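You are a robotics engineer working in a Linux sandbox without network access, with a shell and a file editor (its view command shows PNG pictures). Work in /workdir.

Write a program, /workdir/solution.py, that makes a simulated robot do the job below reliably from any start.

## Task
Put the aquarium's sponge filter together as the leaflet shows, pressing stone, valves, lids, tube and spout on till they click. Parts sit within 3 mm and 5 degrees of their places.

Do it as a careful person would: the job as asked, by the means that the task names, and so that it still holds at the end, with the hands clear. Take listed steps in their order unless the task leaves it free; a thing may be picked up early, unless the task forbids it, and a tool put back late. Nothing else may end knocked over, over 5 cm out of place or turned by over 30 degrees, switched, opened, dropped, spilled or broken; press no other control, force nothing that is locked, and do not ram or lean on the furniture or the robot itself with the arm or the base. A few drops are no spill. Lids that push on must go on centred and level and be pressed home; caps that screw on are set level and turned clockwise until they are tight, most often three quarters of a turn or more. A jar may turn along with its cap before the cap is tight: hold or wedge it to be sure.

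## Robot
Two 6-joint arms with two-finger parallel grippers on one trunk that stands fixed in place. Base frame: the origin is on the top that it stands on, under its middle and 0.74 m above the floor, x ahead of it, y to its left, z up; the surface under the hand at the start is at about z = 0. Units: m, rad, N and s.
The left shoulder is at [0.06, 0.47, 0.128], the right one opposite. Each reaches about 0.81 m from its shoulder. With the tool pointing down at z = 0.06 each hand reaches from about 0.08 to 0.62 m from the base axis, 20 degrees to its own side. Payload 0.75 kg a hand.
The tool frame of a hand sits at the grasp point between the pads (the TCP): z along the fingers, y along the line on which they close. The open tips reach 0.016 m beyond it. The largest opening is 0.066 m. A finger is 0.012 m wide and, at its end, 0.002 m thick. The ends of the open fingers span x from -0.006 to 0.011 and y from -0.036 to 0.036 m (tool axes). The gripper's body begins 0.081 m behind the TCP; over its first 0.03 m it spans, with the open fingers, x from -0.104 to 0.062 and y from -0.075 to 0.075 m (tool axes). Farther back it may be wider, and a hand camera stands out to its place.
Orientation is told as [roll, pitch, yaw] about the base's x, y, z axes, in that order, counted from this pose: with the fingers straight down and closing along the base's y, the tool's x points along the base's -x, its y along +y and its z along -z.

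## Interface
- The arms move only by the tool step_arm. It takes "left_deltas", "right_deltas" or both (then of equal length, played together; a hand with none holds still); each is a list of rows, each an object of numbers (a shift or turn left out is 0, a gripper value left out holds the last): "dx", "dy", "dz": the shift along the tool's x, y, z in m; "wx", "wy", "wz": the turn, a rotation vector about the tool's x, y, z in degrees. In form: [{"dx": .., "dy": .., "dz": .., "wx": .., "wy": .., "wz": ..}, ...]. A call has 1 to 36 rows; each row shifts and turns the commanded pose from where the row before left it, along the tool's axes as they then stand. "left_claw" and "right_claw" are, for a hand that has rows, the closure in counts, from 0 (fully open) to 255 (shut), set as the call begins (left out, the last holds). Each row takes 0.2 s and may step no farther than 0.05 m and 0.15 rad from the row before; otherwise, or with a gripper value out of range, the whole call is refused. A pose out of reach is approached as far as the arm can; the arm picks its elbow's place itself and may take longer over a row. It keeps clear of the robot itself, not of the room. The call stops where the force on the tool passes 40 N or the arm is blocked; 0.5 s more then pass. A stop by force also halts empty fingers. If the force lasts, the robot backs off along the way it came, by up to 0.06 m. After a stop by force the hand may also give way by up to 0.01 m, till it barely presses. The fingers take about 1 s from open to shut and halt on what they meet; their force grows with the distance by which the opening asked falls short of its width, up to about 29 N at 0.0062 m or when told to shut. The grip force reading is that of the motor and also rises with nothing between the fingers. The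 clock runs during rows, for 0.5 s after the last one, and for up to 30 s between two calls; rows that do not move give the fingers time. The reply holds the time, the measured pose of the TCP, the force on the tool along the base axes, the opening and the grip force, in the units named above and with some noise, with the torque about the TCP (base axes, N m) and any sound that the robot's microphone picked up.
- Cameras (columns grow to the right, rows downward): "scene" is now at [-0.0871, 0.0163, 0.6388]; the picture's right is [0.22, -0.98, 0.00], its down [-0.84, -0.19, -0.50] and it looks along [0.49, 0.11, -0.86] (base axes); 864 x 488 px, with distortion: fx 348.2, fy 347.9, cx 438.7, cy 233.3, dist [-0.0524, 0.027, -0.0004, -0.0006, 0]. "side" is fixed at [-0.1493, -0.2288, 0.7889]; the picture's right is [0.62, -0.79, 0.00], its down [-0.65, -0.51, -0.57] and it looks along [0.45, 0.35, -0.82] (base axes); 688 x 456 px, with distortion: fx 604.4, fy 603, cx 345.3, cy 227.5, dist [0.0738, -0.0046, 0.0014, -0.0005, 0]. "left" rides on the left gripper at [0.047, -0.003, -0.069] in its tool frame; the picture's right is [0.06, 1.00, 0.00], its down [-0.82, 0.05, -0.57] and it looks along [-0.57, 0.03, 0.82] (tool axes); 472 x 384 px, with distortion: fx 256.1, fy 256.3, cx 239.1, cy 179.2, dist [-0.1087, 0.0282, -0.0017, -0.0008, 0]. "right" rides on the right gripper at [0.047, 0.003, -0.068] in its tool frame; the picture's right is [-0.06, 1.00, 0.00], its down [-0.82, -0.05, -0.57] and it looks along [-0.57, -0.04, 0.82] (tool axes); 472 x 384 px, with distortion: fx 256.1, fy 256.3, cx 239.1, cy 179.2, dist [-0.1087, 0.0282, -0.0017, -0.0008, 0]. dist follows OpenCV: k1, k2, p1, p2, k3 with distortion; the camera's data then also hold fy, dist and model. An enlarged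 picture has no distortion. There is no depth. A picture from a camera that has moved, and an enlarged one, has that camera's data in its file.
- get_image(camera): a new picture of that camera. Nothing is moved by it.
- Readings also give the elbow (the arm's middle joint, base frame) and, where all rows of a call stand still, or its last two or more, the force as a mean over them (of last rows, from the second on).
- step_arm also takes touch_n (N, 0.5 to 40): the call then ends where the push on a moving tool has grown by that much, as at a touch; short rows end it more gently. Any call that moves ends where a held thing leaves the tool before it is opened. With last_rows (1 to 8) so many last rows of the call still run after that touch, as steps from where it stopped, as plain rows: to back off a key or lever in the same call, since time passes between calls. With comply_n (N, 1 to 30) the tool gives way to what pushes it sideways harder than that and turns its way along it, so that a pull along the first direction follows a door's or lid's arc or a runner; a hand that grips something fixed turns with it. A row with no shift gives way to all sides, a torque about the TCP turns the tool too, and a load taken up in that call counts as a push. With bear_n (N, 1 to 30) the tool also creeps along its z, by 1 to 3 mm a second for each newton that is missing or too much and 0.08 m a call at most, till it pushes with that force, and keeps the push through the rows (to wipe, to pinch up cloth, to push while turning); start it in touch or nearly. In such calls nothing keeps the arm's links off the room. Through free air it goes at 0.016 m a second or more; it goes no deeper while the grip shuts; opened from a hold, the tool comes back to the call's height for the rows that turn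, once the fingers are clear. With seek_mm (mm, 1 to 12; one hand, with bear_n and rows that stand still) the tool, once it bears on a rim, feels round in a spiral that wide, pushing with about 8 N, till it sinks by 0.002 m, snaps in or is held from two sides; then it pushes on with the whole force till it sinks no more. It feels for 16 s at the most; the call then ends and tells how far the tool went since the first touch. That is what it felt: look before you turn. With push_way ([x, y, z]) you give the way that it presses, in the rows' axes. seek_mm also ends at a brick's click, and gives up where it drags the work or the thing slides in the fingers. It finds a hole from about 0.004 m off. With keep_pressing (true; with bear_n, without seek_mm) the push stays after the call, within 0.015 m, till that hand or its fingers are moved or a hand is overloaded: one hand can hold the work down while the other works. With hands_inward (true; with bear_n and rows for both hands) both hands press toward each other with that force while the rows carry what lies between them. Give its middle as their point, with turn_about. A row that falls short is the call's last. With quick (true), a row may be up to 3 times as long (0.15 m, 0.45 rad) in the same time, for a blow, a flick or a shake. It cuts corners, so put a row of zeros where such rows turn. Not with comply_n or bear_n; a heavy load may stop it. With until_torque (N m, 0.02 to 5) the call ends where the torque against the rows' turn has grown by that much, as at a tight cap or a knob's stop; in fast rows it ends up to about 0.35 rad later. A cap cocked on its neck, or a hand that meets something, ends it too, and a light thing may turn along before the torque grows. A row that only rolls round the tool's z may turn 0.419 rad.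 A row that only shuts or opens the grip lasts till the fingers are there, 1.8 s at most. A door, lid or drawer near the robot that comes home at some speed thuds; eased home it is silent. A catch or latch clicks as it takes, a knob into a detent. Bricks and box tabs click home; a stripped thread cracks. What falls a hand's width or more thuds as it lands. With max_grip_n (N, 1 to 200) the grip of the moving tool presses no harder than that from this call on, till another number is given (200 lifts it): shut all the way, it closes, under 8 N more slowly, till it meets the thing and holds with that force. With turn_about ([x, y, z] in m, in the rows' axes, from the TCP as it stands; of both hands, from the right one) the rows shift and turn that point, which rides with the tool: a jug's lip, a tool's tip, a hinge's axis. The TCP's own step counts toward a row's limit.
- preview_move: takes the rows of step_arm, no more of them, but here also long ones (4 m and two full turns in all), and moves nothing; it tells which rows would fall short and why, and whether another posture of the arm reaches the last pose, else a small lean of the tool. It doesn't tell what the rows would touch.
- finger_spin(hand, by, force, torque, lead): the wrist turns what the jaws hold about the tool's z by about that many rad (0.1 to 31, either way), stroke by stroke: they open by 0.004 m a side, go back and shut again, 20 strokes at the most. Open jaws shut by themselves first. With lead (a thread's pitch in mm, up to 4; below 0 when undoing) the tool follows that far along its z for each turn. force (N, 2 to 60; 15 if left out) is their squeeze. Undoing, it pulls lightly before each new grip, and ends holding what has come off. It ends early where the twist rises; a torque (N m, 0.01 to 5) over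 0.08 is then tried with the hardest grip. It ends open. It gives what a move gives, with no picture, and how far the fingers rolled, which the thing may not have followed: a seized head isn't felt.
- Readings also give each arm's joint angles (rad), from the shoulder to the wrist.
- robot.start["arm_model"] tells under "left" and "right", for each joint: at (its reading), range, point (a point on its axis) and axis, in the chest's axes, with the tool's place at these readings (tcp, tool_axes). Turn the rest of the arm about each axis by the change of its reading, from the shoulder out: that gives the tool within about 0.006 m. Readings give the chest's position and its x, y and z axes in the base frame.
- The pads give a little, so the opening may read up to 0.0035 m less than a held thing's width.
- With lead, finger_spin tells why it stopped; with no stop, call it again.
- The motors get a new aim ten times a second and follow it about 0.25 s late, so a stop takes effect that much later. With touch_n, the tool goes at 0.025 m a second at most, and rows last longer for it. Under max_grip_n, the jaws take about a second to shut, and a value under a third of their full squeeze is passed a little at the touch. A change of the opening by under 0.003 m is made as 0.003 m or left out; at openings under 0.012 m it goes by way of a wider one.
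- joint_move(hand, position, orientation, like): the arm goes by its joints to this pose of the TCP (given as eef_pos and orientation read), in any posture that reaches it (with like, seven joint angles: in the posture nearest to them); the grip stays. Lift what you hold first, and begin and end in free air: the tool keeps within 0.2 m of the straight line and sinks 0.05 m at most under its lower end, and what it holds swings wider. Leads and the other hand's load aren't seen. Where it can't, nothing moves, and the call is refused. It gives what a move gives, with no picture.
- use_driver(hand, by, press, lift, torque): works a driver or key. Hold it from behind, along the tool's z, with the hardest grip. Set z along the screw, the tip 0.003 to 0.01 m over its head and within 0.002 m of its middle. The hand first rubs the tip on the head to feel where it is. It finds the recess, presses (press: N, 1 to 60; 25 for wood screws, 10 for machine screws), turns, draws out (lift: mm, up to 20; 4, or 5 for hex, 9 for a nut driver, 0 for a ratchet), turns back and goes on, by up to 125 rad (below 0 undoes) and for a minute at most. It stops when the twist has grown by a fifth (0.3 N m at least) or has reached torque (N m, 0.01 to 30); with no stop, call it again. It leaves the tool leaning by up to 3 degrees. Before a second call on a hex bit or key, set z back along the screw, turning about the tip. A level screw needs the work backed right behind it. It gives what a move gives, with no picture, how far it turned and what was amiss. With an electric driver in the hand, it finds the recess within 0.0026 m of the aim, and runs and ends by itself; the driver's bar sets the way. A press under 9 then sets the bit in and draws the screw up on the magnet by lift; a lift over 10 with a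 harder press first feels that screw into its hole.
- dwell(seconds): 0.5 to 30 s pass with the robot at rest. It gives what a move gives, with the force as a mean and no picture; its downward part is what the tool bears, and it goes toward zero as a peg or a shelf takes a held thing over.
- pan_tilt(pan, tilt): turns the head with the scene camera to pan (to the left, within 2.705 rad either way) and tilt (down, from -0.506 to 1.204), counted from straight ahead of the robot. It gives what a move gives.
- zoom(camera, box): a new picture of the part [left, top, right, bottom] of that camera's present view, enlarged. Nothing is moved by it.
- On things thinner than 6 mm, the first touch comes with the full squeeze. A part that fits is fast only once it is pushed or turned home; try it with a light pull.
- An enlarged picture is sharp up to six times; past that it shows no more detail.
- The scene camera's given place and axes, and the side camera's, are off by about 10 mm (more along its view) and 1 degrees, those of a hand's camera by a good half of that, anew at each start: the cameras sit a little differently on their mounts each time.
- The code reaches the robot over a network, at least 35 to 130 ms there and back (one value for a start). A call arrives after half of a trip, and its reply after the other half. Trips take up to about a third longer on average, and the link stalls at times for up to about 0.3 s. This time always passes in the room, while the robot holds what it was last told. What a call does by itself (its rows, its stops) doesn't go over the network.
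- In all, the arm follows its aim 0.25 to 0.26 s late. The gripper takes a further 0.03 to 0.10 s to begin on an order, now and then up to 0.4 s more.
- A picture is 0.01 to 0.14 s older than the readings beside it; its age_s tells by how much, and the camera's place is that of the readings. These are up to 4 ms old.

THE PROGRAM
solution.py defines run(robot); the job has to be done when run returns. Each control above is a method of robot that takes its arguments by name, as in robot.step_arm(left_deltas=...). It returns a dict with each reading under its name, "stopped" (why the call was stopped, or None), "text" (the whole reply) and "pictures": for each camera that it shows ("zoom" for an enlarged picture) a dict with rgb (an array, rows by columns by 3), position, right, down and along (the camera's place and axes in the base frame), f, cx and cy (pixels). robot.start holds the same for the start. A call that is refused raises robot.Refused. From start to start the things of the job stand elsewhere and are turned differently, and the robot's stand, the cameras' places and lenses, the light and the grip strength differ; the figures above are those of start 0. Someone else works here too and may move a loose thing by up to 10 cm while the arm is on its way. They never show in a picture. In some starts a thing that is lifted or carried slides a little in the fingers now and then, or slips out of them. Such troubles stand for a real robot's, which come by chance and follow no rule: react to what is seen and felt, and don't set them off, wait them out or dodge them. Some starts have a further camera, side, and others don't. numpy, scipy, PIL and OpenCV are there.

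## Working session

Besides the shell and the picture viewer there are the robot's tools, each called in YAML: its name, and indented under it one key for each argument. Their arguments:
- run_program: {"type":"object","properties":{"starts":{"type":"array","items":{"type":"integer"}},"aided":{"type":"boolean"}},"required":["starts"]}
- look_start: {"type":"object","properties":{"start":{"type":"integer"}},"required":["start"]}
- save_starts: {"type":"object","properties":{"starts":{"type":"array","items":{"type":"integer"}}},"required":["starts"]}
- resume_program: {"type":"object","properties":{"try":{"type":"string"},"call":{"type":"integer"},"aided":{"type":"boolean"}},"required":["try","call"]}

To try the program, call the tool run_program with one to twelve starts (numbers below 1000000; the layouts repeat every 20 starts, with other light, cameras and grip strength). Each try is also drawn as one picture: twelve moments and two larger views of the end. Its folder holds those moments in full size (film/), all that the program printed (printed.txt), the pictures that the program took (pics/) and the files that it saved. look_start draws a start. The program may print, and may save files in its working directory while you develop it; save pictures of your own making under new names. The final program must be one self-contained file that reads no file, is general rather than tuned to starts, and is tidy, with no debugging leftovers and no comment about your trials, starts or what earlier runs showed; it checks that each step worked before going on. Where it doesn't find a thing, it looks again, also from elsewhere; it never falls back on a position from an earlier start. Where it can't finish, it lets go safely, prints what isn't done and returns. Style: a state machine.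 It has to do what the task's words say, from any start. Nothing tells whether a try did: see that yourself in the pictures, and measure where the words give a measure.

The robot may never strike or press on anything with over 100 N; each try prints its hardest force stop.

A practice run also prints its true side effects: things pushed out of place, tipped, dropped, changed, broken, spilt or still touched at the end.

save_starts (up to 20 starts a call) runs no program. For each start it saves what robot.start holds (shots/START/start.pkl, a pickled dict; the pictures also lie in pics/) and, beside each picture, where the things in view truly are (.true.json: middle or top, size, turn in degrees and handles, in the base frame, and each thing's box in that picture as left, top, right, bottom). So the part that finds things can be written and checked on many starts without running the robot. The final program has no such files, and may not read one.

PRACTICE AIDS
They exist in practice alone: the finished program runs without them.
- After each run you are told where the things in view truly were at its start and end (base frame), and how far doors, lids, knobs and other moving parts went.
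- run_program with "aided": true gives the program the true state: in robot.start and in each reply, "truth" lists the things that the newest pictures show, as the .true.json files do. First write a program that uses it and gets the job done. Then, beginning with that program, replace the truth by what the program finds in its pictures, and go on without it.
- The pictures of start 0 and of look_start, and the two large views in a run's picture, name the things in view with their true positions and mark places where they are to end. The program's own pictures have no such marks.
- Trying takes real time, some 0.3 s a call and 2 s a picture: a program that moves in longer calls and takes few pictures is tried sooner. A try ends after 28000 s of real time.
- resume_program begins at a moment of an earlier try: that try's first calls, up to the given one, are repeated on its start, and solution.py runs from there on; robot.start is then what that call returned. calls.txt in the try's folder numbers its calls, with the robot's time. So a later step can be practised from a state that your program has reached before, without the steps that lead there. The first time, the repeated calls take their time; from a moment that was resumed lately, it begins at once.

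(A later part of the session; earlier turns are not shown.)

run_program:
  starts: [0,3]
  aided: true

```text
start 0: the program ran to its end; ended at 124 s after 134 calls; force stops 0; side effects: none; picture: runs/006_start0/film.png
truly, at the start (base frame, m): weighted filter foot middle [0.22, 0.1, 0.019], turned -10.0 degrees; ceramic block middle [0.374, 0.174, 0.018], turned 22.0 degrees; black coarse sponge middle [0.362, 0.347, 0.037], turned -90.0 degrees; ceramic block middle [0.306, -0.028, 0.022], turned -86.0 degrees; blue fine sponge middle [0.366, -0.075, 0.037], turned -86.0 degrees; strainer lid middle [0.312, 0.413, 0.052], turned -90.0 degrees; strainer lid middle [0.32, -0.144, 0.052], turned -86.0 degrees; air stone middle [0.24, 0.417, 0.019], turned -90.0 degrees; lift tube middle [0.242, -0.05, 0.074], turned -86.0 degrees; outlet spout middle [0.239, -0.131, 0.028], turned -86.0 degrees; air valve middle [0.237, 0.355, 0.021], turned -90.0 degrees; check valve middle [0.24, 0.293, 0.023], turned -90.0 degrees; rinsing tray middle [0.305, -0.086, 0.011], turned -86.0 degrees; filter leaflet middle [0.635, 0.16, 0.133], turned -93.0 degrees; small parts tray middle [0.3, 0.355, 0.006], turned -90.0 degrees
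truly, at the end (base frame, m): weighted filter foot middle [0.22, 0.1, 0.019], turned -10.0 degrees; ceramic block middle [0.374, 0.174, 0.018], turned 22.0 degrees; black coarse sponge middle [0.362, 0.347, 0.037], turned -90.0 degrees; ceramic block middle [0.306, -0.028, 0.022], turned -86.0 degrees; blue fine sponge middle [0.366, -0.075, 0.037], turned -86.0 degrees; strainer lid middle [0.312, 0.413, 0.052], turned -90.0 degrees; strainer lid middle [0.32, -0.144, 0.052], turned -86.0 degrees; air stone middle [0.24, 0.417, 0.019], turned -90.0 degrees; lift tube middle [0.242, -0.05, 0.074], turned -86.0 degrees; outlet spout middle [0.239, -0.131, 0.028], turned -86.0 degrees; air valve middle [0.237, 0.355, 0.021], turned -90.0 degrees; check valve middle [0.24, 0.293, 0.023], turned -90.0 degrees; small parts tray middle [0.3, 0.355, 0.006], turned -90.0 degrees; rinsing tray middle [0.305, -0.086, 0.011], turned -86.0 degrees

start 3: the program ran to its end; ended at 129 s after 134 calls; force stops 0; side effects: none; picture: runs/006_start3/film.png
truly, at the start (base frame, m): weighted filter foot middle [0.264, 0.083, 0.019], turned -41.0 degrees; ceramic block middle [0.284, 0.243, 0.022], turned -94.0 degrees; black coarse sponge middle [0.344, 0.289, 0.037], turned -94.0 degrees; ceramic block middle [0.305, -0.087, 0.022], turned -90.0 degrees; blue fine sponge middle [0.362, -0.137, 0.037], turned -90.0 degrees; strainer lid middle [0.298, 0.358, 0.052], turned -94.0 degrees; strainer lid middle [0.312, -0.203, 0.052], turned -90.0 degrees; air stone middle [0.227, 0.367, 0.019], turned -94.0 degrees; lift tube middle [0.24, -0.105, 0.074], turned -90.0 degrees; outlet spout middle [0.231, -0.185, 0.028], turned -90.0 degrees; air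 valve middle [0.22, 0.305, 0.021], turned -94.0 degrees; check valve middle [0.219, 0.243, 0.023], turned -94.0 degrees; rinsing tray middle [0.3, -0.145, 0.011], turned -90.0 degrees; filter leaflet middle [0.585, 0.052, 0.133], turned -104.0 degrees; small parts tray middle [0.283, 0.301, 0.006], turned -94.0 degrees
truly, at the end (base frame, m): weighted filter foot middle [0.264, 0.083, 0.019], turned -41.0 degrees; ceramic block middle [0.284, 0.243, 0.022], turned -94.0 degrees; black coarse sponge middle [0.344, 0.289, 0.037], turned -94.0 degrees; ceramic block middle [0.305, -0.087, 0.022], turned -90.0 degrees; blue fine sponge middle [0.362, -0.137, 0.037], turned -90.0 degrees; strainer lid middle [0.298, 0.358, 0.052], turned -94.0 degrees; strainer lid middle [0.312, -0.203, 0.052], turned -90.0 degrees; air stone middle [0.227, 0.367, 0.019], turned -94.0 degrees; lift tube middle [0.24, -0.105, 0.074], turned -90.0 degrees; outlet spout middle [0.231, -0.185, 0.028], turned -90.0 degrees; air valve middle [0.22, 0.305, 0.021], turned -94.0 degrees; check valve middle [0.219, 0.243, 0.023], turned -94.0 degrees; small parts tray middle [0.283, 0.301, 0.006], turned -94.0 degrees; rinsing tray middle [0.3, -0.145, 0.011], turned -90.0 degrees; filter leaflet middle [0.585, 0.052, 0.133], turned -104.0 degrees; green soccer jersey middle [0.153, 0.776, 0.032], its own corners (two of the hem, then the upper outer ends) [[0.161, 0.758, 0.021], [0.167, 0.779, 0.001], [0.092, 0.795, 0.001], [0.257, 0.8, 0.007]], the middle of its top edge [0.156, 0.838, 0.001], 19% lying open
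```

```bash
cd /workdir && python3 - <<'E'
import pickle,numpy as np
np.set_printoptions(precision=1,suppress=True,linewidth=170)
for run in ('006_start0','006_start3'):
    o=pickle.load(open(f'runs/{run}/ramp.pkl','rb'))
    print(run)
    for i,(tag,n,rest,c,q,F,t,P) in enumerate(o):
        if tag=='init': c0=c.copy(); pc,pq=c,q
        if run.endswith('3') and tag=='ramp' and i%3: pc,pq=c,q; continue
        if P[1]>0.3 and tag=='ramp' and i%4: pc,pq=c,q; continue
        print(tag,n,'dc',(c-pc)*1000,'dq',(q-pq)*1000,'lead',(c-q)*1000,F); pc,pq=c,q
E
```

```text
006_start0
init 1 dc [0. 0. 0. 0. 0. 0.] dq [0. 0. 0. 0. 0. 0.] lead [ 0.1  2.5 -5.8  0.   3.3  2.1] [ 5.5 -9.6  1.8]
ramp 1 dc [1.2 2.  2.  1.2 1.2 1.2] dq [ 2.8 -0.6  2.5 -0.  -1.9 -0.2] lead [-1.5  5.2 -6.3  1.2  6.4  3.5] [  5.9 -10.    2.5]
ramp 1 dc [1.2 2.  2.  1.2 1.2 1.2] dq [1.8 0.5 0.4 2.  6.1 1.5] lead [-2.1  6.6 -4.7  0.5  1.4  3.2] [ 3.1 -3.1  0.2]
ramp 1 dc [1.2 2.  2.  1.2 1.2 1.2] dq [ 3.6 -0.7  3.   0.  -2.3  1.6] lead [-4.5  9.4 -5.7  1.6  4.9  2.9] [ 1.4 -2.4 -0.5]
ramp 1 dc [1.2 2.  2.  1.2 1.2 1.2] dq [ 0.8 -0.2  0.2  0.  -0.1  0.8] lead [-4.1 11.5 -3.9  2.8  6.2  3.3] [ 4.  -4.9  2.7]
ramp 1 dc [1.2 2.  2.  1.2 1.2 1.2] dq [ 2.4  1.  -0.9  0.3  8.   1.3] lead [-5.2 12.6 -1.1  3.8 -0.6  3.2] [ 0.2  2.3 -0.5]
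ramp 1 dc [1.2 2.  2.  1.2 1.2 1.2] dq [ 2.8 -0.7  1.7  0.1 -0.9  2.8] lead [-6.8 15.3 -0.7  4.9  1.5  1.6] [ 1.4 -1.3  3.7]
ramp 1 dc [1.2 2.  2.  1.2 1.2 1.2] dq [ 1.9  0.5 -1.   0.   0.5  1.9] lead [-7.5 16.8  2.2  6.1  2.3  0.9] [1.  0.5 1.9]
ramp 1 dc [1.2 2.  2.  1.2 1.2 1.2] dq [1.8 0.1 1.5 1.1 0.  1.6] lead [-8.1 18.7  2.7  6.1  3.4  0.5] [ 1.6 -1.3  4.7]
ramp 1 dc [1.2 2.  2.  1.2 1.2 1.2] dq [0.7 6.5 1.3 4.9 5.6 0.8] lead [-7.7 14.2  3.4  2.4 -1.   0.9] [-1.4  2.8  0.8]
ramp 1 dc [1.2 2.  2.  1.2 1.2 1.2] dq [ 2.4  1.3 -0.   0.  -1.2  0.4] lead [-8.9 15.   5.4  3.6  1.4  1.7] [-0.3  2.2  2.4]
ramp 1 dc [1.2 2.  2.  1.2 1.2 1.2] dq [ 2.3  0.5  0.7  0.1 -1.2  2.3] lead [-10.   16.5   6.6   4.7   3.8   0.6] [ 1.  -1.9  2.6]
ramp 1 dc [1.2 2.  2.  1.2 1.2 1.2] dq [2.8 2.2 1.3 1.4 4.  3.5] lead [-11.6  16.3   7.4   4.5   1.   -1.7] [ 1.8 -1.4  3.3]
ramp 1 dc [1.2 2.  2.  1.2 1.2 1.2] dq [1.  2.8 4.3 3.8 2.4 2.2] lead [-11.4  15.5   5.1   1.9  -0.1  -2.6] [ 2.1 -1.5  3.6]
ramp 1 dc [1.2 2.  2.  1.2 1.2 1.2] dq [ 0.4  0.6  3.  -0.7 -0.8 -0.6] lead [-10.6  16.8   4.1   3.8   1.9  -0.8] [0.8 0.2 1.9]
wait 1 dc [0. 0. 0. 0. 0. 0.] dq [-0.2  0.8  0.4  1.1  0.5 -0.4] lead [-10.4  16.    3.7   2.7   1.4  -0.4] [0.5 1.4 1.3]
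ramp 1 dc [-1.2 -2.  -2.  -1.2 -1.2 -1.2] dq [ 0.2  0.1  0.  -0.6  2.7  0.2] lead [-11.8  14.    1.7   2.1  -2.5  -1.8] [-1.2  4.7 -0.9]
ramp 1 dc [-1.2 -2.  -2.  -1.2 -1.2 -1.2] dq [-0.1 -0.6  0.8 -3.7 -0.3 -0.5] lead [-12.9  12.6  -1.1   4.6  -3.4  -2.5] [-1.1  4.5 -0.5]
ramp 1 dc [-1.2 -2.  -2.  -1.2 -1.2 -1.2] dq [ 0.6  0.4 -0.5 -1.8 -4.7  1. ] lead [-14.7  10.1  -2.6   5.2   0.1  -4.7] [0.1 2.8 0.2]
ramp 1 dc [-1.2 -2.  -2.  -1.2 -1.2 -1.2] dq [-0.2  0.3 -0.9  0.8  3.7 -0.4] lead [-15.7   7.9  -3.7   3.3  -4.8  -5.6] [-3.9  7.2 -3.4]
ramp 1 dc [-1.2 -2.  -2.  -1.2 -1.2 -1.2] dq [-0.1 -0.6  1.3 -0.2 -6.5 -0.9] lead [-16.8   6.5  -7.    2.3   0.5  -5.8] [-3.1  4.9 -3. ]
ramp 1 dc [-1.2 -2.  -2.  -1.2 -1.2 -1.2] dq [-0.9 -0.4  0.   0.  -3.3 -0.8] lead [-17.1   4.9  -9.    1.    2.6  -6.2] [ 0.3 -1.9 -2.2]
ramp 1 dc [-1.2 -2.  -2.  -1.2 -1.2 -1.2] dq [-1.4  0.  -1.1 -0.5  0.2  0.7] lead [-16.9   2.8 -10.    0.3   1.1  -8. ] [-1.7  0.4 -3.8]
ramp 1 dc [-1.2 -2.  -2.  -1.2 -1.2 -1.2] dq [-1.7  1.1 -3.9 -0.6  2.  -0.6] lead [-16.4  -0.2  -8.1  -0.3  -2.   -8.6] [ 1.  -2.  -3.5]
ramp 1 dc [-1.2 -2.  -2.  -1.2 -1.2 -1.2] dq [-1.2 -0.2 -0.2 -4.  -2.  -1.5] lead [-16.4  -2.   -9.9   2.5  -1.3  -8.4] [-0.6 -0.7 -5.9]
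ramp 1 dc [-1.2 -2.  -2.  -1.2 -1.2 -1.2] dq [-4.9 -0.5 -4.5  1.7  0.4 -3.1] lead [-12.7  -3.5  -7.4  -0.4  -2.8  -6.5] [-2.1  0.  -4.5]
ramp 1 dc [-1.2 -2.  -2.  -1.2 -1.2 -1.2] dq [ 1.3 -3.  -0.2 -5.9 -2.6  2.4] lead [-15.2  -2.5  -9.3   4.3  -1.5 -10.1] [-0.2  0.4 -4.1]
ramp 1 dc [-1.2 -2.  -2.  -1.2 -1.2 -1.2] dq [-2.6 -1.8 -0.   1.1 -0.1 -2.7] lead [-13.8  -2.8 -11.2   2.   -2.5  -8.5] [-1.6 -0.7 -5.9]
ramp 1 dc [-1.2 -2.  -2.  -1.2 -1.2 -1.2] dq [-0.6 -6.3 -2.9 -3.2 -5.3  0.1] lead [-14.5   1.5 -10.3   4.    1.6  -9.9] [ 2.4 -4.  -2.6]
ramp 1 dc [-1.2 -2.  -2.  -1.2 -1.2 -1.2] dq [-0.8 -0.1 -1.5 -0.   1.6 -0.8] lead [-14.9  -0.4 -10.8   2.9  -1.3 -10.3] [-0.8  0.8 -5. ]
ramp 1 dc [-1.2 -2.  -2.  -1.2 -1.2 -1.2] dq [-2.3 -0.7 -5.8  1.5  3.3 -2.5] lead [-13.8  -1.6  -7.    0.2  -5.7  -9. ] [ 0.2 -0.3 -4.8]
ramp 1 dc [-1.2 -2.  -2.  -1.2 -1.2 -1.2] dq [ 0.2 -0.6  1.1 -3.5 -4.2  0.8] lead [-15.3  -3.1 -10.    2.5  -2.7 -11. ] [-0.5 -1.6 -4.6]
ramp 1 dc [-1.2 -2.  -2.  -1.2 -1.2 -1.2] dq [-1.  -5.3 -3.4 -0.8 -9.7  1.2] lead [-15.5   0.2  -8.6   2.1   5.8 -13.4] [ 1.6 -6.3 -1.3]
ramp 1 dc [-1.2 -2.  -2.  -1.2 -1.2 -1.2] dq [-1.3 -1.4 -0.8  0.   2.2 -3.3] lead [-15.4  -0.4  -9.8   0.9   2.4 -11.3] [ 0.8 -3.8 -3.7]
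wait 1 dc [0. 0. 0. 0. 0. 0.] dq [-0.6 -0.7 -1.4 -1.1  0.4 -0.4] lead [-14.8   0.3  -8.4   1.9   2.  -10.9] [ 0.1 -2.5 -3.2]
ramp 1 dc [1.2 2.  2.  1.2 1.2 1.2] dq [ 0.1 -0.  -0.6 -0.7 -2.4  0.2] lead [-13.7   2.4  -5.8   3.9   5.6  -9.9] [ 3.3 -8.9  0.3]
ramp 1 dc [1.2 2.  2.  1.2 1.2 1.2] dq [-0. -0.  0. -0. -0. -0.] lead [-12.5   4.4  -3.8   5.1   6.8  -8.7] [ 5.3 -7.7  1. ]
ramp 1 dc [1.2 2.  2.  1.2 1.2 1.2] dq [ 0.2 -0.2  0.5  2.8  6.1  1.7] lead [-11.5   6.5  -2.4   3.4   1.9  -9.2] [ 1.1 -3.5 -0.2]
ramp 1 dc [1.2 2.  2.  1.2 1.2 1.2] dq [-0.  -0.8  2.7 -0.2 -4.2  0. ] lead [-10.3   9.3  -3.1   4.8   7.3  -8.1] [ 3.6 -6.4  2.4]
ramp 1 dc [1.2 2.  2.  1.2 1.2 1.2] dq [-1.6  0.9 -1.3  3.9  2.7 -2.2] lead [-7.5 10.3  0.2  2.2  5.8 -4.6] [ 2.3 -2.4  1.4]
ramp 1 dc [1.2 2.  2.  1.2 1.2 1.2] dq [ 0.8 -0.2  0.6 -0.8  5.9  1. ] lead [-7.1 12.6  1.6  4.1  1.  -4.4] [ 1.2 -0.8  1.2]
ramp 1 dc [1.2 2.  2.  1.2 1.2 1.2] dq [2.8 0.3 0.6 0.2 1.3 0.8] lead [-8.7 14.2  3.   5.1  0.9 -3.9] [1.1 2.1 2.6]
ramp 1 dc [1.2 2.  2.  1.2 1.2 1.2] dq [ 0.8  0.6  0.6 -1.2  0.7  1. ] lead [-8.3 15.7  4.4  7.5  1.4 -3.7] [ 2.1 -2.1  4.6]
ramp 1 dc [1.2 2.  2.  1.2 1.2 1.2] dq [ 1.7  0.8  2.3  1.1 -1.4  0.5] lead [-8.8 16.8  4.1  7.7  4.  -3.1] [ 1.5 -1.1  4. ]
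ramp 1 dc [1.2 2.  2.  1.2 1.2 1.2] dq [-1.6  4.4  0.6  6.9  6.1 -1.7] lead [-6.  14.4  5.5  1.9 -0.9 -0.1] [1.  0.7 1.7]
ramp 1 dc [1.2 2.  2.  1.2 1.2 1.2] dq [ 1.7  0.6  2.3 -1.7 -1.8  2. ] lead [-6.5 15.9  5.3  4.8  2.1 -0.9] [ 1.  -0.8  4.2]
ramp 1 dc [1.2 2.  2.  1.2 1.2 1.2] dq [4.9 4.5 2.9 1.3 0.2 4.6] lead [-10.2  13.4   4.4   4.7   3.1  -4.3] [-0.2  1.1  2.6]
ramp 1 dc [1.2 2.  2.  1.2 1.2 1.2] dq [ 0.5 -0.2  6.5 -0.1 -2.7  0.5] lead [-9.5 15.6 -0.1  6.   7.  -3.6] [ 2.4 -2.3  3.2]
ramp 1 dc [1.2 2.  2.  1.2 1.2 1.2] dq [ 0.2 -0.4  2.2  6.8 -2.5 -0.8] lead [-8.6 18.  -0.3  0.4 10.7 -1.5] [ 0.3 -1.6  2.7]
ramp 1 dc [1.2 2.  2.  1.2 1.2 1.2] dq [ 0.2  6.1 -0.9  0.9  7.2  1.9] lead [-7.5 13.9  2.5  0.8  4.6 -2.2] [-0.6  1.8  2.7]
ramp 1 dc [1.2 2.  2.  1.2 1.2 1.2] dq [ 0.1  5.8 -2.1 -0.6  8.5 -0. ] lead [-6.5 10.1  6.6  2.6 -2.6 -1. ] [-0.7  4.  -0.1]
wait 1 dc [0. 0. 0. 0. 0. 0.] dq [ 0.2 -0.   0.7  0.  -0.7  0.2] lead [-6.7 10.1  5.9  2.6 -1.9 -1.2] [-1.   3.3  0.1]
rand 1 dc [  0.4  22.5 -17.8  13.5  -5.6  -2.3] dq [ 0.4 20.4 -9.6  9.7 -1.4  0.6] lead [-6.8 12.2 -2.3  6.3 -6.1 -4.1] [-4.6  9.8 -3.6]
rand 1 dc [  9.5 -27.1  20.3 -27.6  13.3   3.4] dq [  9.7 -10.6  11.2 -19.    1.7   0.6] lead [-7.  -4.3  6.8 -2.4  5.4 -1.3] [ 5.  -9.4 -0.1]
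rand 1 dc [-14.9  19.  -12.3  12.8 -18.6  -4.1] dq [-8.5  0.7 -0.9  5.  -8.7 -1. ] lead [-13.5  14.   -4.6   5.5  -4.4  -4.3] [-4.7  6.  -1.8]
rand 1 dc [ -3.8 -26.3  22.4  -5.2  10.5  17.3] dq [-1.4 -9.7 11.4 -0.7  0.2  7.6] lead [-15.8  -2.5   6.4   1.    5.9   5.4] [ 4.9 -9.7  0.8]
rand 1 dc [ 22.7  23.1 -10.5  -0.1  -9.7  -0.3] dq [17.2  2.8 -0.1 -3.4 -1.4  8.8] lead [-10.3  17.8  -4.    4.3  -2.4  -3.7] [-3.3  5.8 -1.1]
rand 1 dc [-13.4 -30.4   4.1  15.   13.6  -1.6] dq [ -9.9 -11.7   0.8  15.4   3.3  -3.2] lead [-13.8  -1.   -0.7   3.9   7.9  -2.1] [  4.3 -10.    1.4]
rand 1 dc [-14.3  20.6  -8.2 -21.4   0.8  -1.9] dq [-12.   -0.4   1.  -16.4   4.    0.5] lead [-16.1  20.1  -9.9  -1.2   4.7  -4.6] [-2.   2.7  0. ]
rand 1 dc [ 16.6 -13.4  19.   13.4  -3.9  -3. ] dq [ 7.2  0.8 13.   7.7 -2.1 -1.4] lead [-6.7  5.8 -3.9  4.6  3.  -6.2] [ 5.2 -9.4  1.5]
rand 1 dc [-13.4  28.   -7.8   8.3  -9.6   1.5] dq [-2.8 14.5  0.5  9.4 -6.6  1.3] lead [-17.3  19.3 -12.2   3.5  -0.   -6. ] [-4.3  7.2 -2.4]
rand 1 dc [  1.3 -36.9   8.6   2.2  20.5  -9.9] dq [ -0.1 -12.2  -0.8   3.4  22.6  -4.6] lead [-15.9  -5.4  -2.8   2.3  -2.1 -11.3] [ 1.4 -1.6 -4.4]
rand 1 dc [  2.5  -3.7 -10.5  -4.2  -1.2  -5.7] dq [ 1.1 -8.1 -2.4 -5.1 -2.9  1.3] lead [-14.5  -1.  -10.9   3.2  -0.4 -18.4] [ 1.4 -2.4 -3.4]
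rand 1 dc [ -1.8  31.6   8.    7.3 -20.6   6. ] dq [ -1.4   9.1   1.4   4.1 -22.7  -1. ] lead [-14.9  21.5  -4.3   6.3   1.7 -11.4] [-1.8  3.3  1.6]
rand 1 dc [ 20.4 -10.8 -10.8 -28.2  15.7  13.1] dq [ 16.3   0.8  -6.8 -19.8  18.4   0.2] lead [-10.8   9.8  -8.3  -2.1  -1.1   1.5] [-2.5  7.  -2.9]
rand 1 dc [ -2.   23.1   3.5   6.6   2.9 -21.2] dq [  0.2  19.5  -0.5   1.6   5.4 -12. ] lead [-13.1  13.4  -4.3   3.   -3.6  -7.7] [-4.8  9.  -3.1]
rand 4 dc [  9.9 -21.9  16.3 -10.1  -3.7  -5.5] dq [  6.7  -2.6   2.7 -10.6  -3.2  -1.4] lead [ -9.8  -5.8   9.3   3.5  -4.2 -11.8] [ 4.  -9.4  1.3]
rand 4 dc [ -4.2   5.8 -21.5  -4.8  -3.4   3.1] dq [ 0.2 -0.9 -3.  -0.9 -8.7 -1.1] lead [-14.3   0.9  -9.2  -0.4   1.1  -7.6] [-2.5  3.2 -4.6]
rand 4 dc [-17.6  22.7  -0.8  21.6  11.7   0.3] dq [-13.4   5.1  -0.   18.    9.8  -0.9] lead [-18.4  18.5 -10.    3.3   3.   -6.3] [-3.7  6.  -0.9]
rand 4 dc [ 22.8  -0.1  21.5 -11.5  -3.3  -7. ] dq [ 13.9   3.    7.6 -11.7  -0.1  -2.7] lead [ -9.5  15.5   3.9   3.5  -0.2 -10.7] [ 1.5 -3.3  3.8]
rand 4 dc [  3.9 -19.4 -27.7  -8.1  -8.6  17. ] dq [  0.9  -5.9  -8.9  -5.5 -11.1   1.9] lead [ -6.5   1.9 -14.9   0.9   2.4   4.4] [ 1.2 -1.7 -4.2]
rand 4 dc [-8.9 -5.7  6.  10.4 12.2 -9.2] dq [ 0.1 -2.8 -4.7  7.1 14.1  5.6] lead [-15.5  -1.   -4.2   4.2   0.5 -10.4] [ 0.7 -1.2 -3.4]
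rand 4 dc [-3.3 35.6 17.5 -1.7 -6.5 -2.6] dq [ -2.2  16.3  12.1   0.6 -10.1  -3.1] lead [-16.6  18.2   1.2   1.9   4.1  -9.9] [-1.2  0.2  2.4]
rand 4 dc [-14.3 -31.8 -22.1  -1.5  -4.1   6.3] dq [-15.7 -13.9  -7.   -1.    2.5  -0.7] lead [-15.3   0.2 -14.    1.4  -2.4  -3. ] [-0.6  0.5 -5.1]
rand 4 dc [25.9 28.6 25.4 13.4  8.5 10.2] dq [17.4 13.2  5.6 10.4  0.   5.8] lead [-6.8 15.6  5.8  4.4  6.   1.5] [ 1.1 -0.4  1.9]
rand 4 dc [ -8.5 -13.7 -35.7  -8.1 -11.5 -23.5] dq [ -0.2   0.4 -29.2  -6.7  -0.7  -9.8] lead [-15.1   1.5  -0.7   2.9  -4.8 -12.3] [-2.4  3.7 -2.7]
rand 4 dc [-5.5 14.2 10.9  8.4  9.4  0.5] dq [-6.8 -0.   2.6  7.4  0.8 -8.1] lead [-13.7  15.8   7.6   3.9   3.8  -3.7] [-0.4 -1.2  3.6]
rand 4 dc [ 13.8 -19.2   0.    2.3 -12.   17.5] dq [  3.4  -1.5   4.8   3.5 -12.1   8. ] lead [-3.3 -1.9  2.8  2.7  3.9  5.8] [  6.6 -10.1   0.4]
rand 4 dc [-23.3  -0.5  -3.2  -0.2   8.    7.2] dq [-10.4  -1.1   1.3  -1.6   8.4  14.6] lead [-16.3  -1.2  -1.7   4.2   3.4  -1.5] [ 0.8 -6.4 -1.1]
rand 4 dc [ 13.1  15.1  14.5 -16.    0.2  -1. ] dq [  2.7   0.1  13.2 -10.7  -1.8  -0. ] lead [-5.8 13.7 -0.4 -1.1  5.4 -2.5] [ 2.3 -1.5  3.8]
init 1 dc [0. 0. 0. 0. 0. 0.] dq [0. 0. 0. 0. 0. 0.] lead [ 1.8  0.6 -0.7 -0.4 -0.7  1.8] [ 5.5 -4.6  2.2]
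ramp 1 dc [1.2 2.  2.  1.2 1.2 1.2] dq [0.9 1.2 4.  1.8 0.6 0.6] lead [ 3.6 10.6 -2.   0.3 -1.2  4.4] [4.2 0.4 3.2]
ramp 1 dc [1.2 2.  2.  1.2 1.2 1.2] dq [ 1.8  0.3  6.   0.1 -1.8  1.7] lead [ 1.7 12.6 -7.5  2.7  3.   3. ] [ 1.1 -3.4  2.8]
ramp 1 dc [1.2 2.  2.  1.2 1.2 1.2] dq [ 2.3 -0.6  5.  -0.4 -0.8  1.2] lead [ 6.2 17.4 -6.4  2.4 -0.9  8.6] [2.7 0.1 3. ]
wait 1 dc [0. 0. 0. 0. 0. 0.] dq [-1.3 -0.2  1.6  1.7 -0.  -1.6] lead [ 5.7 13.9 -9.1  1.9  1.4  9. ] [ 2.7 -0.2  2.3]
ramp 1 dc [-1.2 -2.  -2.  -1.2 -1.2 -1.2] dq [ 1.1  0.8 -0.5  0.1  1.9  1. ] lead [  3.4  11.1 -10.6   0.6  -1.6   6.7] [ 0.2  1.6 -0.2]
ramp 1 dc [-1.2 -2.  -2.  -1.2 -1.2 -1.2] dq [ 0.9 -3.  -1.5 -3.1  0.5  1.5] lead [ -1.8   4.  -18.1  -0.1   0.2   0.8] [ 0.8 -0.3 -3.8]
ramp 1 dc [-1.2 -2.  -2.  -1.2 -1.2 -1.2] dq [-1.6 -1.8 -2.6  0.4  0.8 -1.5] lead [ -4.9   4.7 -18.2  -1.4  -1.6  -1.3] [-1.9 -0.8 -5. ]
ramp 1 dc [-1.2 -2.  -2.  -1.2 -1.2 -1.2] dq [-2.5 -2.8 -1.3 -0.5 -3.5 -2.3] lead [ -4.7   2.4 -19.4  -1.1  -0.1  -2.2] [-1.6 -1.4 -4.2]
ramp 1 dc [-1.2 -2.  -2.  -1.2 -1.2 -1.2] dq [ 0.6 -0.6 -1.7 -3.1 -1.8  1.2] lead [ -1.6   1.7 -19.7  -1.8   1.5   0.1] [ 1.9  0.4 -2.7]
wait 1 dc [0. 0. 0. 0. 0. 0.] dq [-0.  -0.3 -1.5 -0.9 -0.   2.1] lead [ -2.1   3.8 -19.4  -1.7   1.1  -0.6] [-0.4 -0.7 -3.8]
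ramp 1 dc [1.2 2.  2.  1.2 1.2 1.2] dq [-0.7  0.1 -0.4  0.9  2.1 -0.8] lead [  1.5   7.1 -13.9  -0.2   5.4   3.1] [-2.9  1.4 -1.4]
ramp 1 dc [1.2 2.  2.  1.2 1.2 1.2] dq [0.2 0.6 0.3 0.9 0.9 0.1] lead [ 4.2 11.  -6.2  0.1  1.1 -0.4] [ 0.7 -0.8  1.9]
ramp 1 dc [1.2 2.  2.  1.2 1.2 1.2] dq [0.4 3.6 2.5 1.9 4.3 0.1] lead [ 0.8  9.1 -4.2  0.7  2.7 -3. ] [-0.2 -1.   2.4]
ramp 1 dc [1.2 2.  2.  1.2 1.2 1.2] dq [-0.9  0.9  5.   1.8 -2.2 -1.3] lead [ 6.4  9.7 -6.4  2.6  6.4  1.3] [2.4 0.2 2.9]
wait 1 dc [0. 0. 0. 0. 0. 0.] dq [-0.2 -0.2  1.6  0.9  0.4 -0.4] lead [ 5.9 12.3 -4.9 -0.7  2.   1.9] [ 2.7 -0.2  2.2]
006_start3
init 1 dc [0. 0. 0. 0. 0. 0.] dq [0. 0. 0. 0. 0. 0.] lead [-0.3  2.8 -5.5  0.2  4.9  1.7] [  6.5 -10.    2.5]
ramp 1 dc [1.2 2.  2.  1.2 1.2 1.2] dq [ 0.8  0.6 -0.2  2.1  2.9  0.5] lead [-3.7  9.1 -5.1  4.7  3.8  5.2] [ 1.5 -0.6 -0.2]
ramp 1 dc [1.2 2.  2.  1.2 1.2 1.2] dq [ 2.6 -0.7  0.7  0.   0.1  2.6] lead [-4.2 15.9 -1.8  6.7  6.8  6. ] [ 3.4 -3.   4.2]
ramp 1 dc [1.2 2.  2.  1.2 1.2 1.2] dq [ 0.7  2.2  1.3 -0.3  7.3  0.7] lead [-2.3 19.9 -7.   0.7  4.7  8.5] [0.2 3.3 1.4]
ramp 1 dc [1.2 2.  2.  1.2 1.2 1.2] dq [ 3.5  1.4  3.6 -0.6 -2.3  1.5] lead [-3.3 21.  -7.6  5.4  8.5  9.6] [ 2.  -1.8  3.8]
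wait 1 dc [0. 0. 0. 0. 0. 0.] dq [ 1.6  2.6 -0.3 -0.9  1.8  0.6] lead [-6.5 17.  -6.8  6.5  7.5  6.9] [-0.8  2.3  1.1]
ramp 1 dc [-1.2 -2.  -2.  -1.2 -1.2 -1.2] dq [ 0.  -0.8  1.2 -0.3  1.   0. ] lead [-10.4  10.9 -13.4   2.    5.    3.2] [-1.7  2.2 -2.2]
ramp 1 dc [-1.2 -2.  -2.  -1.2 -1.2 -1.2] dq [-0.6 -1.6  1.4 -7.1 -1.4 -1.5] lead [-10.6   5.5 -18.9   5.3   3.4   1.8] [-1.2  2.1 -4.5]
ramp 1 dc [-1.2 -2.  -2.  -1.2 -1.2 -1.2] dq [-2.  -0.1 -0.2 -0.7 -0.5 -2.9] lead [-10.7  -1.2 -18.3   1.3   2.3   1.5] [-0.6 -0.8 -4. ]
ramp 1 dc [-1.2 -2.  -2.  -1.2 -1.2 -1.2] dq [-4.8 -2.8 -2.1 -0.4  2.6 -4.7] lead [ -8.9   0.4 -18.9   0.5   3.    2.6] [-1.  -0.4 -5.3]
ramp 1 dc [-1.2 -2.  -2.  -1.2 -1.2 -1.2] dq [ 0.   0.8 -5.9 -4.4  1.8 -1.2] lead [ -9.2  -0.5 -16.6   3.6   4.3   2.1] [ 1.  -1.3 -4. ]
ramp 1 dc [-1.2 -2.  -2.  -1.2 -1.2 -1.2] dq [-1.  -6.4 -2.5 -2.2 -6.2 -0.7] lead [-11.4   3.6 -16.9   3.4   7.5  -0.7] [ 0.1 -2.2 -3.2]
wait 1 dc [0. 0. 0. 0. 0. 0.] dq [ 0.5 -1.1 -0.6 -0.   1.7  0.5] lead [-11.9   4.7 -16.3   3.4   5.9  -1.2] [ 0.3 -2.  -2.5]
ramp 1 dc [1.2 2.  2.  1.2 1.2 1.2] dq [-1.5  0.7 -1.3  6.6  3.6 -1.6] lead [ -8.3   8.6 -11.2   0.4   8.1   3.2] [-0.1 -1.8 -0.4]
ramp 1 dc [1.2 2.  2.  1.2 1.2 1.2] dq [ 0.1  1.1 -1.1 -0.   0.   0.1] lead [-5.2 15.1 -5.8  6.2  5.8  6.1] [ 2.5 -2.4  2.2]
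ramp 1 dc [1.2 2.  2.  1.2 1.2 1.2] dq [ 0.4  1.   0.3  8.7 -0.7  4.1] lead [-3.8 19.9 -3.3  0.7  9.1  5.8] [0.2 0.2 2.3]
ramp 1 dc [1.2 2.  2.  1.2 1.2 1.2] dq [ 2.5  3.1  0.7 -0.2  3.5  2.5] lead [-3.7 19.4 -1.2  4.5  6.4  5.9] [ 0.6 -1.1  4.2]
ramp 1 dc [1.2 2.  2.  1.2 1.2 1.2] dq [ 1.6 -0.3  8.3  0.5 -3.6  1.4] lead [ -4.6  20.6 -10.1   7.2  11.3   5.4] [ 2.3 -2.6  2.6]
wait 1 dc [0. 0. 0. 0. 0. 0.] dq [ 0.7  1.7 -1.2 -0.6  2.3  0.8] lead [-8.1 17.7 -6.2  8.8  7.   2.4] [0.2 2.1 1.8]
rand 1 dc [  0.4  22.5 -17.8  13.5  -5.6  -2.3] dq [-0.5 18.9 -2.2 18.1 -5.5 -1.7] lead [ -7.3  21.3 -21.8   4.2   6.8   1.7] [-4.7  8.5 -2.4]
rand 1 dc [  9.5 -27.1  20.3 -27.6  13.3   3.4] dq [  2.9  -3.    1.  -22.4  12.3  -0.7] lead [-0.7 -2.8 -2.5 -1.1  7.8  5.9] [ 5.5 -8.7 -0.1]
rand 1 dc [-14.9  19.  -12.3  12.8 -18.6  -4.1] dq [ -3.8  -0.7  -0.3   4.4 -20.6   3. ] lead [-11.9  16.8 -14.5   7.4   9.8  -1.1] [-3.9  3.5 -0.1]
rand 1 dc [ -3.8 -26.3  22.4  -5.2  10.5  17.3] dq [-6.8 -4.7  9.1  2.  11.1  4.5] lead [-8.9 -4.8 -1.2  0.2  9.2 11.6] [  5.6 -10.8   1.9]
rand 1 dc [ 22.7  23.1 -10.5  -0.1  -9.7  -0.3] dq [21.4  2.6  4.1 -3.5 -4.  11.8] lead [ -7.5  15.7 -15.8   3.5   3.4  -0.5] [-2.7 10.1 -2.4]
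rand 1 dc [-13.4 -30.4   4.1  15.   13.6  -1.6] dq [-11.5 -14.5  -2.3  15.3   5.6  -5.5] lead [-9.4 -0.2 -9.4  3.3 11.4  3.4] [ 3.8 -6.7 -0.9]
rand 1 dc [-14.3  20.6  -8.2 -21.4   0.8  -1.9] dq [-15.5   3.9  -1.  -17.3   5.8  -0.1] lead [ -8.2  16.5 -16.5  -0.8   6.4   1.5] [-5.8  8.8 -2.8]
rand 1 dc [ 16.6 -13.4  19.   13.4  -3.9  -3. ] dq [10.7  0.5  2.6  8.1  0.1 -1.6] lead [-2.3  2.6 -0.1  4.5  2.4  0.1] [ 3.8 -8.   2.3]
rand 1 dc [-13.4  28.   -7.8   8.3  -9.6   1.5] dq [ -2.7  12.2  -2.1   6.3 -11.7   0.2] lead [-13.   18.4  -5.8   6.6   4.6   1.4] [-3.3  1.5  2. ]
rand 1 dc [  1.3 -36.9   8.6   2.2  20.5  -9.9] dq [ -3.5 -18.3   7.1   8.   13.   -6.5] lead [-8.2 -0.2 -4.4  0.8 12.1 -2. ] [  4.6 -10.7   1.1]
rand 1 dc [  2.5  -3.7 -10.5  -4.2  -1.2  -5.7] dq [-0.8 -3.7 -2.8 -7.9  7.9 -3.5] lead [ -5.   -0.3 -12.    4.5   3.   -4.2] [ 0.9 -1.8 -3.8]
rand 1 dc [ -1.8  31.6   8.    7.3 -20.6   6. ] dq [ -0.4   8.4   0.3   5.6 -24.   -2.2] lead [-6.4 23.  -4.3  6.2  6.5  4. ] [ 0.  -1.4  3.8]
rand 1 dc [ 20.4 -10.8 -10.8 -28.2  15.7  13.1] dq [ 15.5   1.4   0.9 -20.9  11.1   9.5] lead [ -1.4  10.8 -16.   -1.1  11.    7.6] [-2.2  2.2 -2.5]
rand 1 dc [ -2.   23.1   3.5   6.6   2.9 -21.2] dq [  0.9  14.    0.3   4.1   6.3 -11.5] lead [ -4.4  19.9 -12.8   1.5   7.6  -2.2] [-3.3  4.3  0.5]
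rand 4 dc [  9.9 -21.9  16.3 -10.1  -3.7  -5.5] dq [  6.6   0.    6.  -10.6  -2.5  -8.8] lead [-1.  -2.  -2.6  2.   6.3  1.1] [ 5.6 -9.6  0.8]
rand 4 dc [ -4.2   5.8 -21.5  -4.8  -3.4   3.1] dq [ 1.5 -1.4 -4.5 -6.9 -5.2  1.1] lead [ -6.7   5.3 -19.6   4.2   8.1   3.2] [-1.6  3.3 -5.2]
rand 4 dc [-17.6  22.7  -0.8  21.6  11.7   0.3] dq [-11.4   8.   -4.4  19.8  10.4   0.7] lead [-12.8  20.  -16.    6.    9.4   2.7] [-2.8  5.9 -1.5]
rand 4 dc [ 22.8  -0.1  21.5 -11.5  -3.3  -7. ] dq [11.7  1.9  7.  -4.8  1.  -2. ] lead [-1.7 18.1 -1.4 -0.8  5.1 -2.3] [0.2 0.8 2.4]
rand 4 dc [  3.9 -19.4 -27.7  -8.1  -8.6  17. ] dq [  4.5  -2.  -11.5 -12.1  -6.    3.3] lead [ -2.3   0.6 -17.6   3.3   2.6  11.4] [ 1.8 -0.9 -4.5]
rand 4 dc [-8.9 -5.7  6.  10.4 12.2 -9.2] dq [ 0.8 -5.9 -0.9  4.5  4.2  2.1] lead [-12.1   0.8 -10.7   9.2  10.6   0. ] [ 3.1 -5.8 -1.9]
rand 4 dc [-3.3 35.6 17.5 -1.7 -6.5 -2.6] dq [-2.4 18.1 10.   5.4 -4.3 -2.3] lead [-13.   18.3  -3.2   2.2   8.5  -0.4] [-1.   0.5  2.2]
rand 4 dc [-14.3 -31.8 -22.1  -1.5  -4.1   6.3] dq [-13.9 -12.6  -7.8  -1.5  -0.9   1.3] lead [-13.5  -0.9 -17.5   2.2   5.4   4.6] [ 0.4 -2.3 -4.1]
rand 4 dc [25.9 28.6 25.4 13.4  8.5 10.2] dq [12.3  9.2  9.3 12.6  7.3  7.1] lead [ 0.1 18.5 -1.4  2.9  6.5  7.7] [0.  0.5 3. ]
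rand 4 dc [ -8.5 -13.7 -35.7  -8.1 -11.5 -23.5] dq [  2.3   0.9 -18.5  -7.   -8.3 -11.3] lead [-10.7   3.9 -18.6   1.8   3.3  -4.5] [-3.1  2.6 -4.8]
rand 4 dc [-5.5 14.2 10.9  8.4  9.4  0.5] dq [-3.  -0.2  0.4  1.7  6.8 -3.6] lead [-13.2  18.3  -8.2   8.5   5.8  -0.4] [-3.   3.   1.7]
rand 4 dc [ 13.8 -19.2   0.    2.3 -12.   17.5] dq [  3.3  -2.9   1.3   7.6 -12.9  13.5] lead [-2.7  2.1 -9.4  3.3  6.7  3.6] [ 5.4 -9.2  0.5]
rand 4 dc [-23.3  -0.5  -3.2  -0.2   8.    7.2] dq [-17.    1.6  -2.9   2.    7.3   5.5] lead [-9.   0.1 -9.7  1.1  7.4  5.3] [ 3.7 -7.  -0.8]
rand 4 dc [ 13.1  15.1  14.5 -16.    0.2  -1. ] dq [  5.3  -1.1   8.6 -14.7   3.    2.2] lead [-1.1 16.3 -3.9 -0.2  4.5  2.1] [1.  0.5 1.1]
init 1 dc [0. 0. 0. 0. 0. 0.] dq [0. 0. 0. 0. 0. 0.] lead [ 1.3 -0.6 -1.  -0.9 -0.3  1.5] [ 4.4 -4.3  2.5]
ramp 1 dc [1.2 2.  2.  1.2 1.2 1.2] dq [0.  0.1 0.6 0.  1.5 0. ] lead [13.1  9.6 -6.  -2.   6.1 14.3] [ 0.8 -0.4  2.8]
wait 1 dc [0. 0. 0. 0. 0. 0.] dq [-1.4 -0.1  1.9  0.9  0.  -0.5] lead [16.9 11.5 -7.7 -1.5  5.2 19.7] [ 0.3 -1.4  2.2]
ramp 1 dc [-1.2 -2.  -2.  -1.2 -1.2 -1.2] dq [ 0.4  1.1 -0.4  0.  -0.7  0.4] lead [15.3  8.4 -9.3 -2.7  4.7 18.1] [ 3.3 -1.4  2.6]
ramp 1 dc [-1.2 -2.  -2.  -1.2 -1.2 -1.2] dq [-0.9  0.8 -3.  -2.3 -0.1 -0.5] lead [ 13.8  -1.5 -21.6  -3.1   5.8  17.7] [-0.6  1.2 -4.9]
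wait 1 dc [0. 0. 0. 0. 0. 0.] dq [-2.   0.2 -1.8  1.4 -0.2 -2.3] lead [ 10.5  -0.3 -17.6  -3.    2.9  15.2] [-2.8  1.1 -4. ]
ramp 1 dc [1.2 2.  2.  1.2 1.2 1.2] dq [-1.3  2.3  0.2 -0.   2.1 -1.3] lead [18.   4.4 -6.1 -0.2  8.9 21.5] [ 3.3 -0.3  4.2]
wait 1 dc [0. 0. 0. 0. 0. 0.] dq [-0.6  0.4  0.8  0.8  0.6 -1.8] lead [18.6  8.4 -7.7 -1.   9.9 18.7] [0.9 0.  3.1]
```

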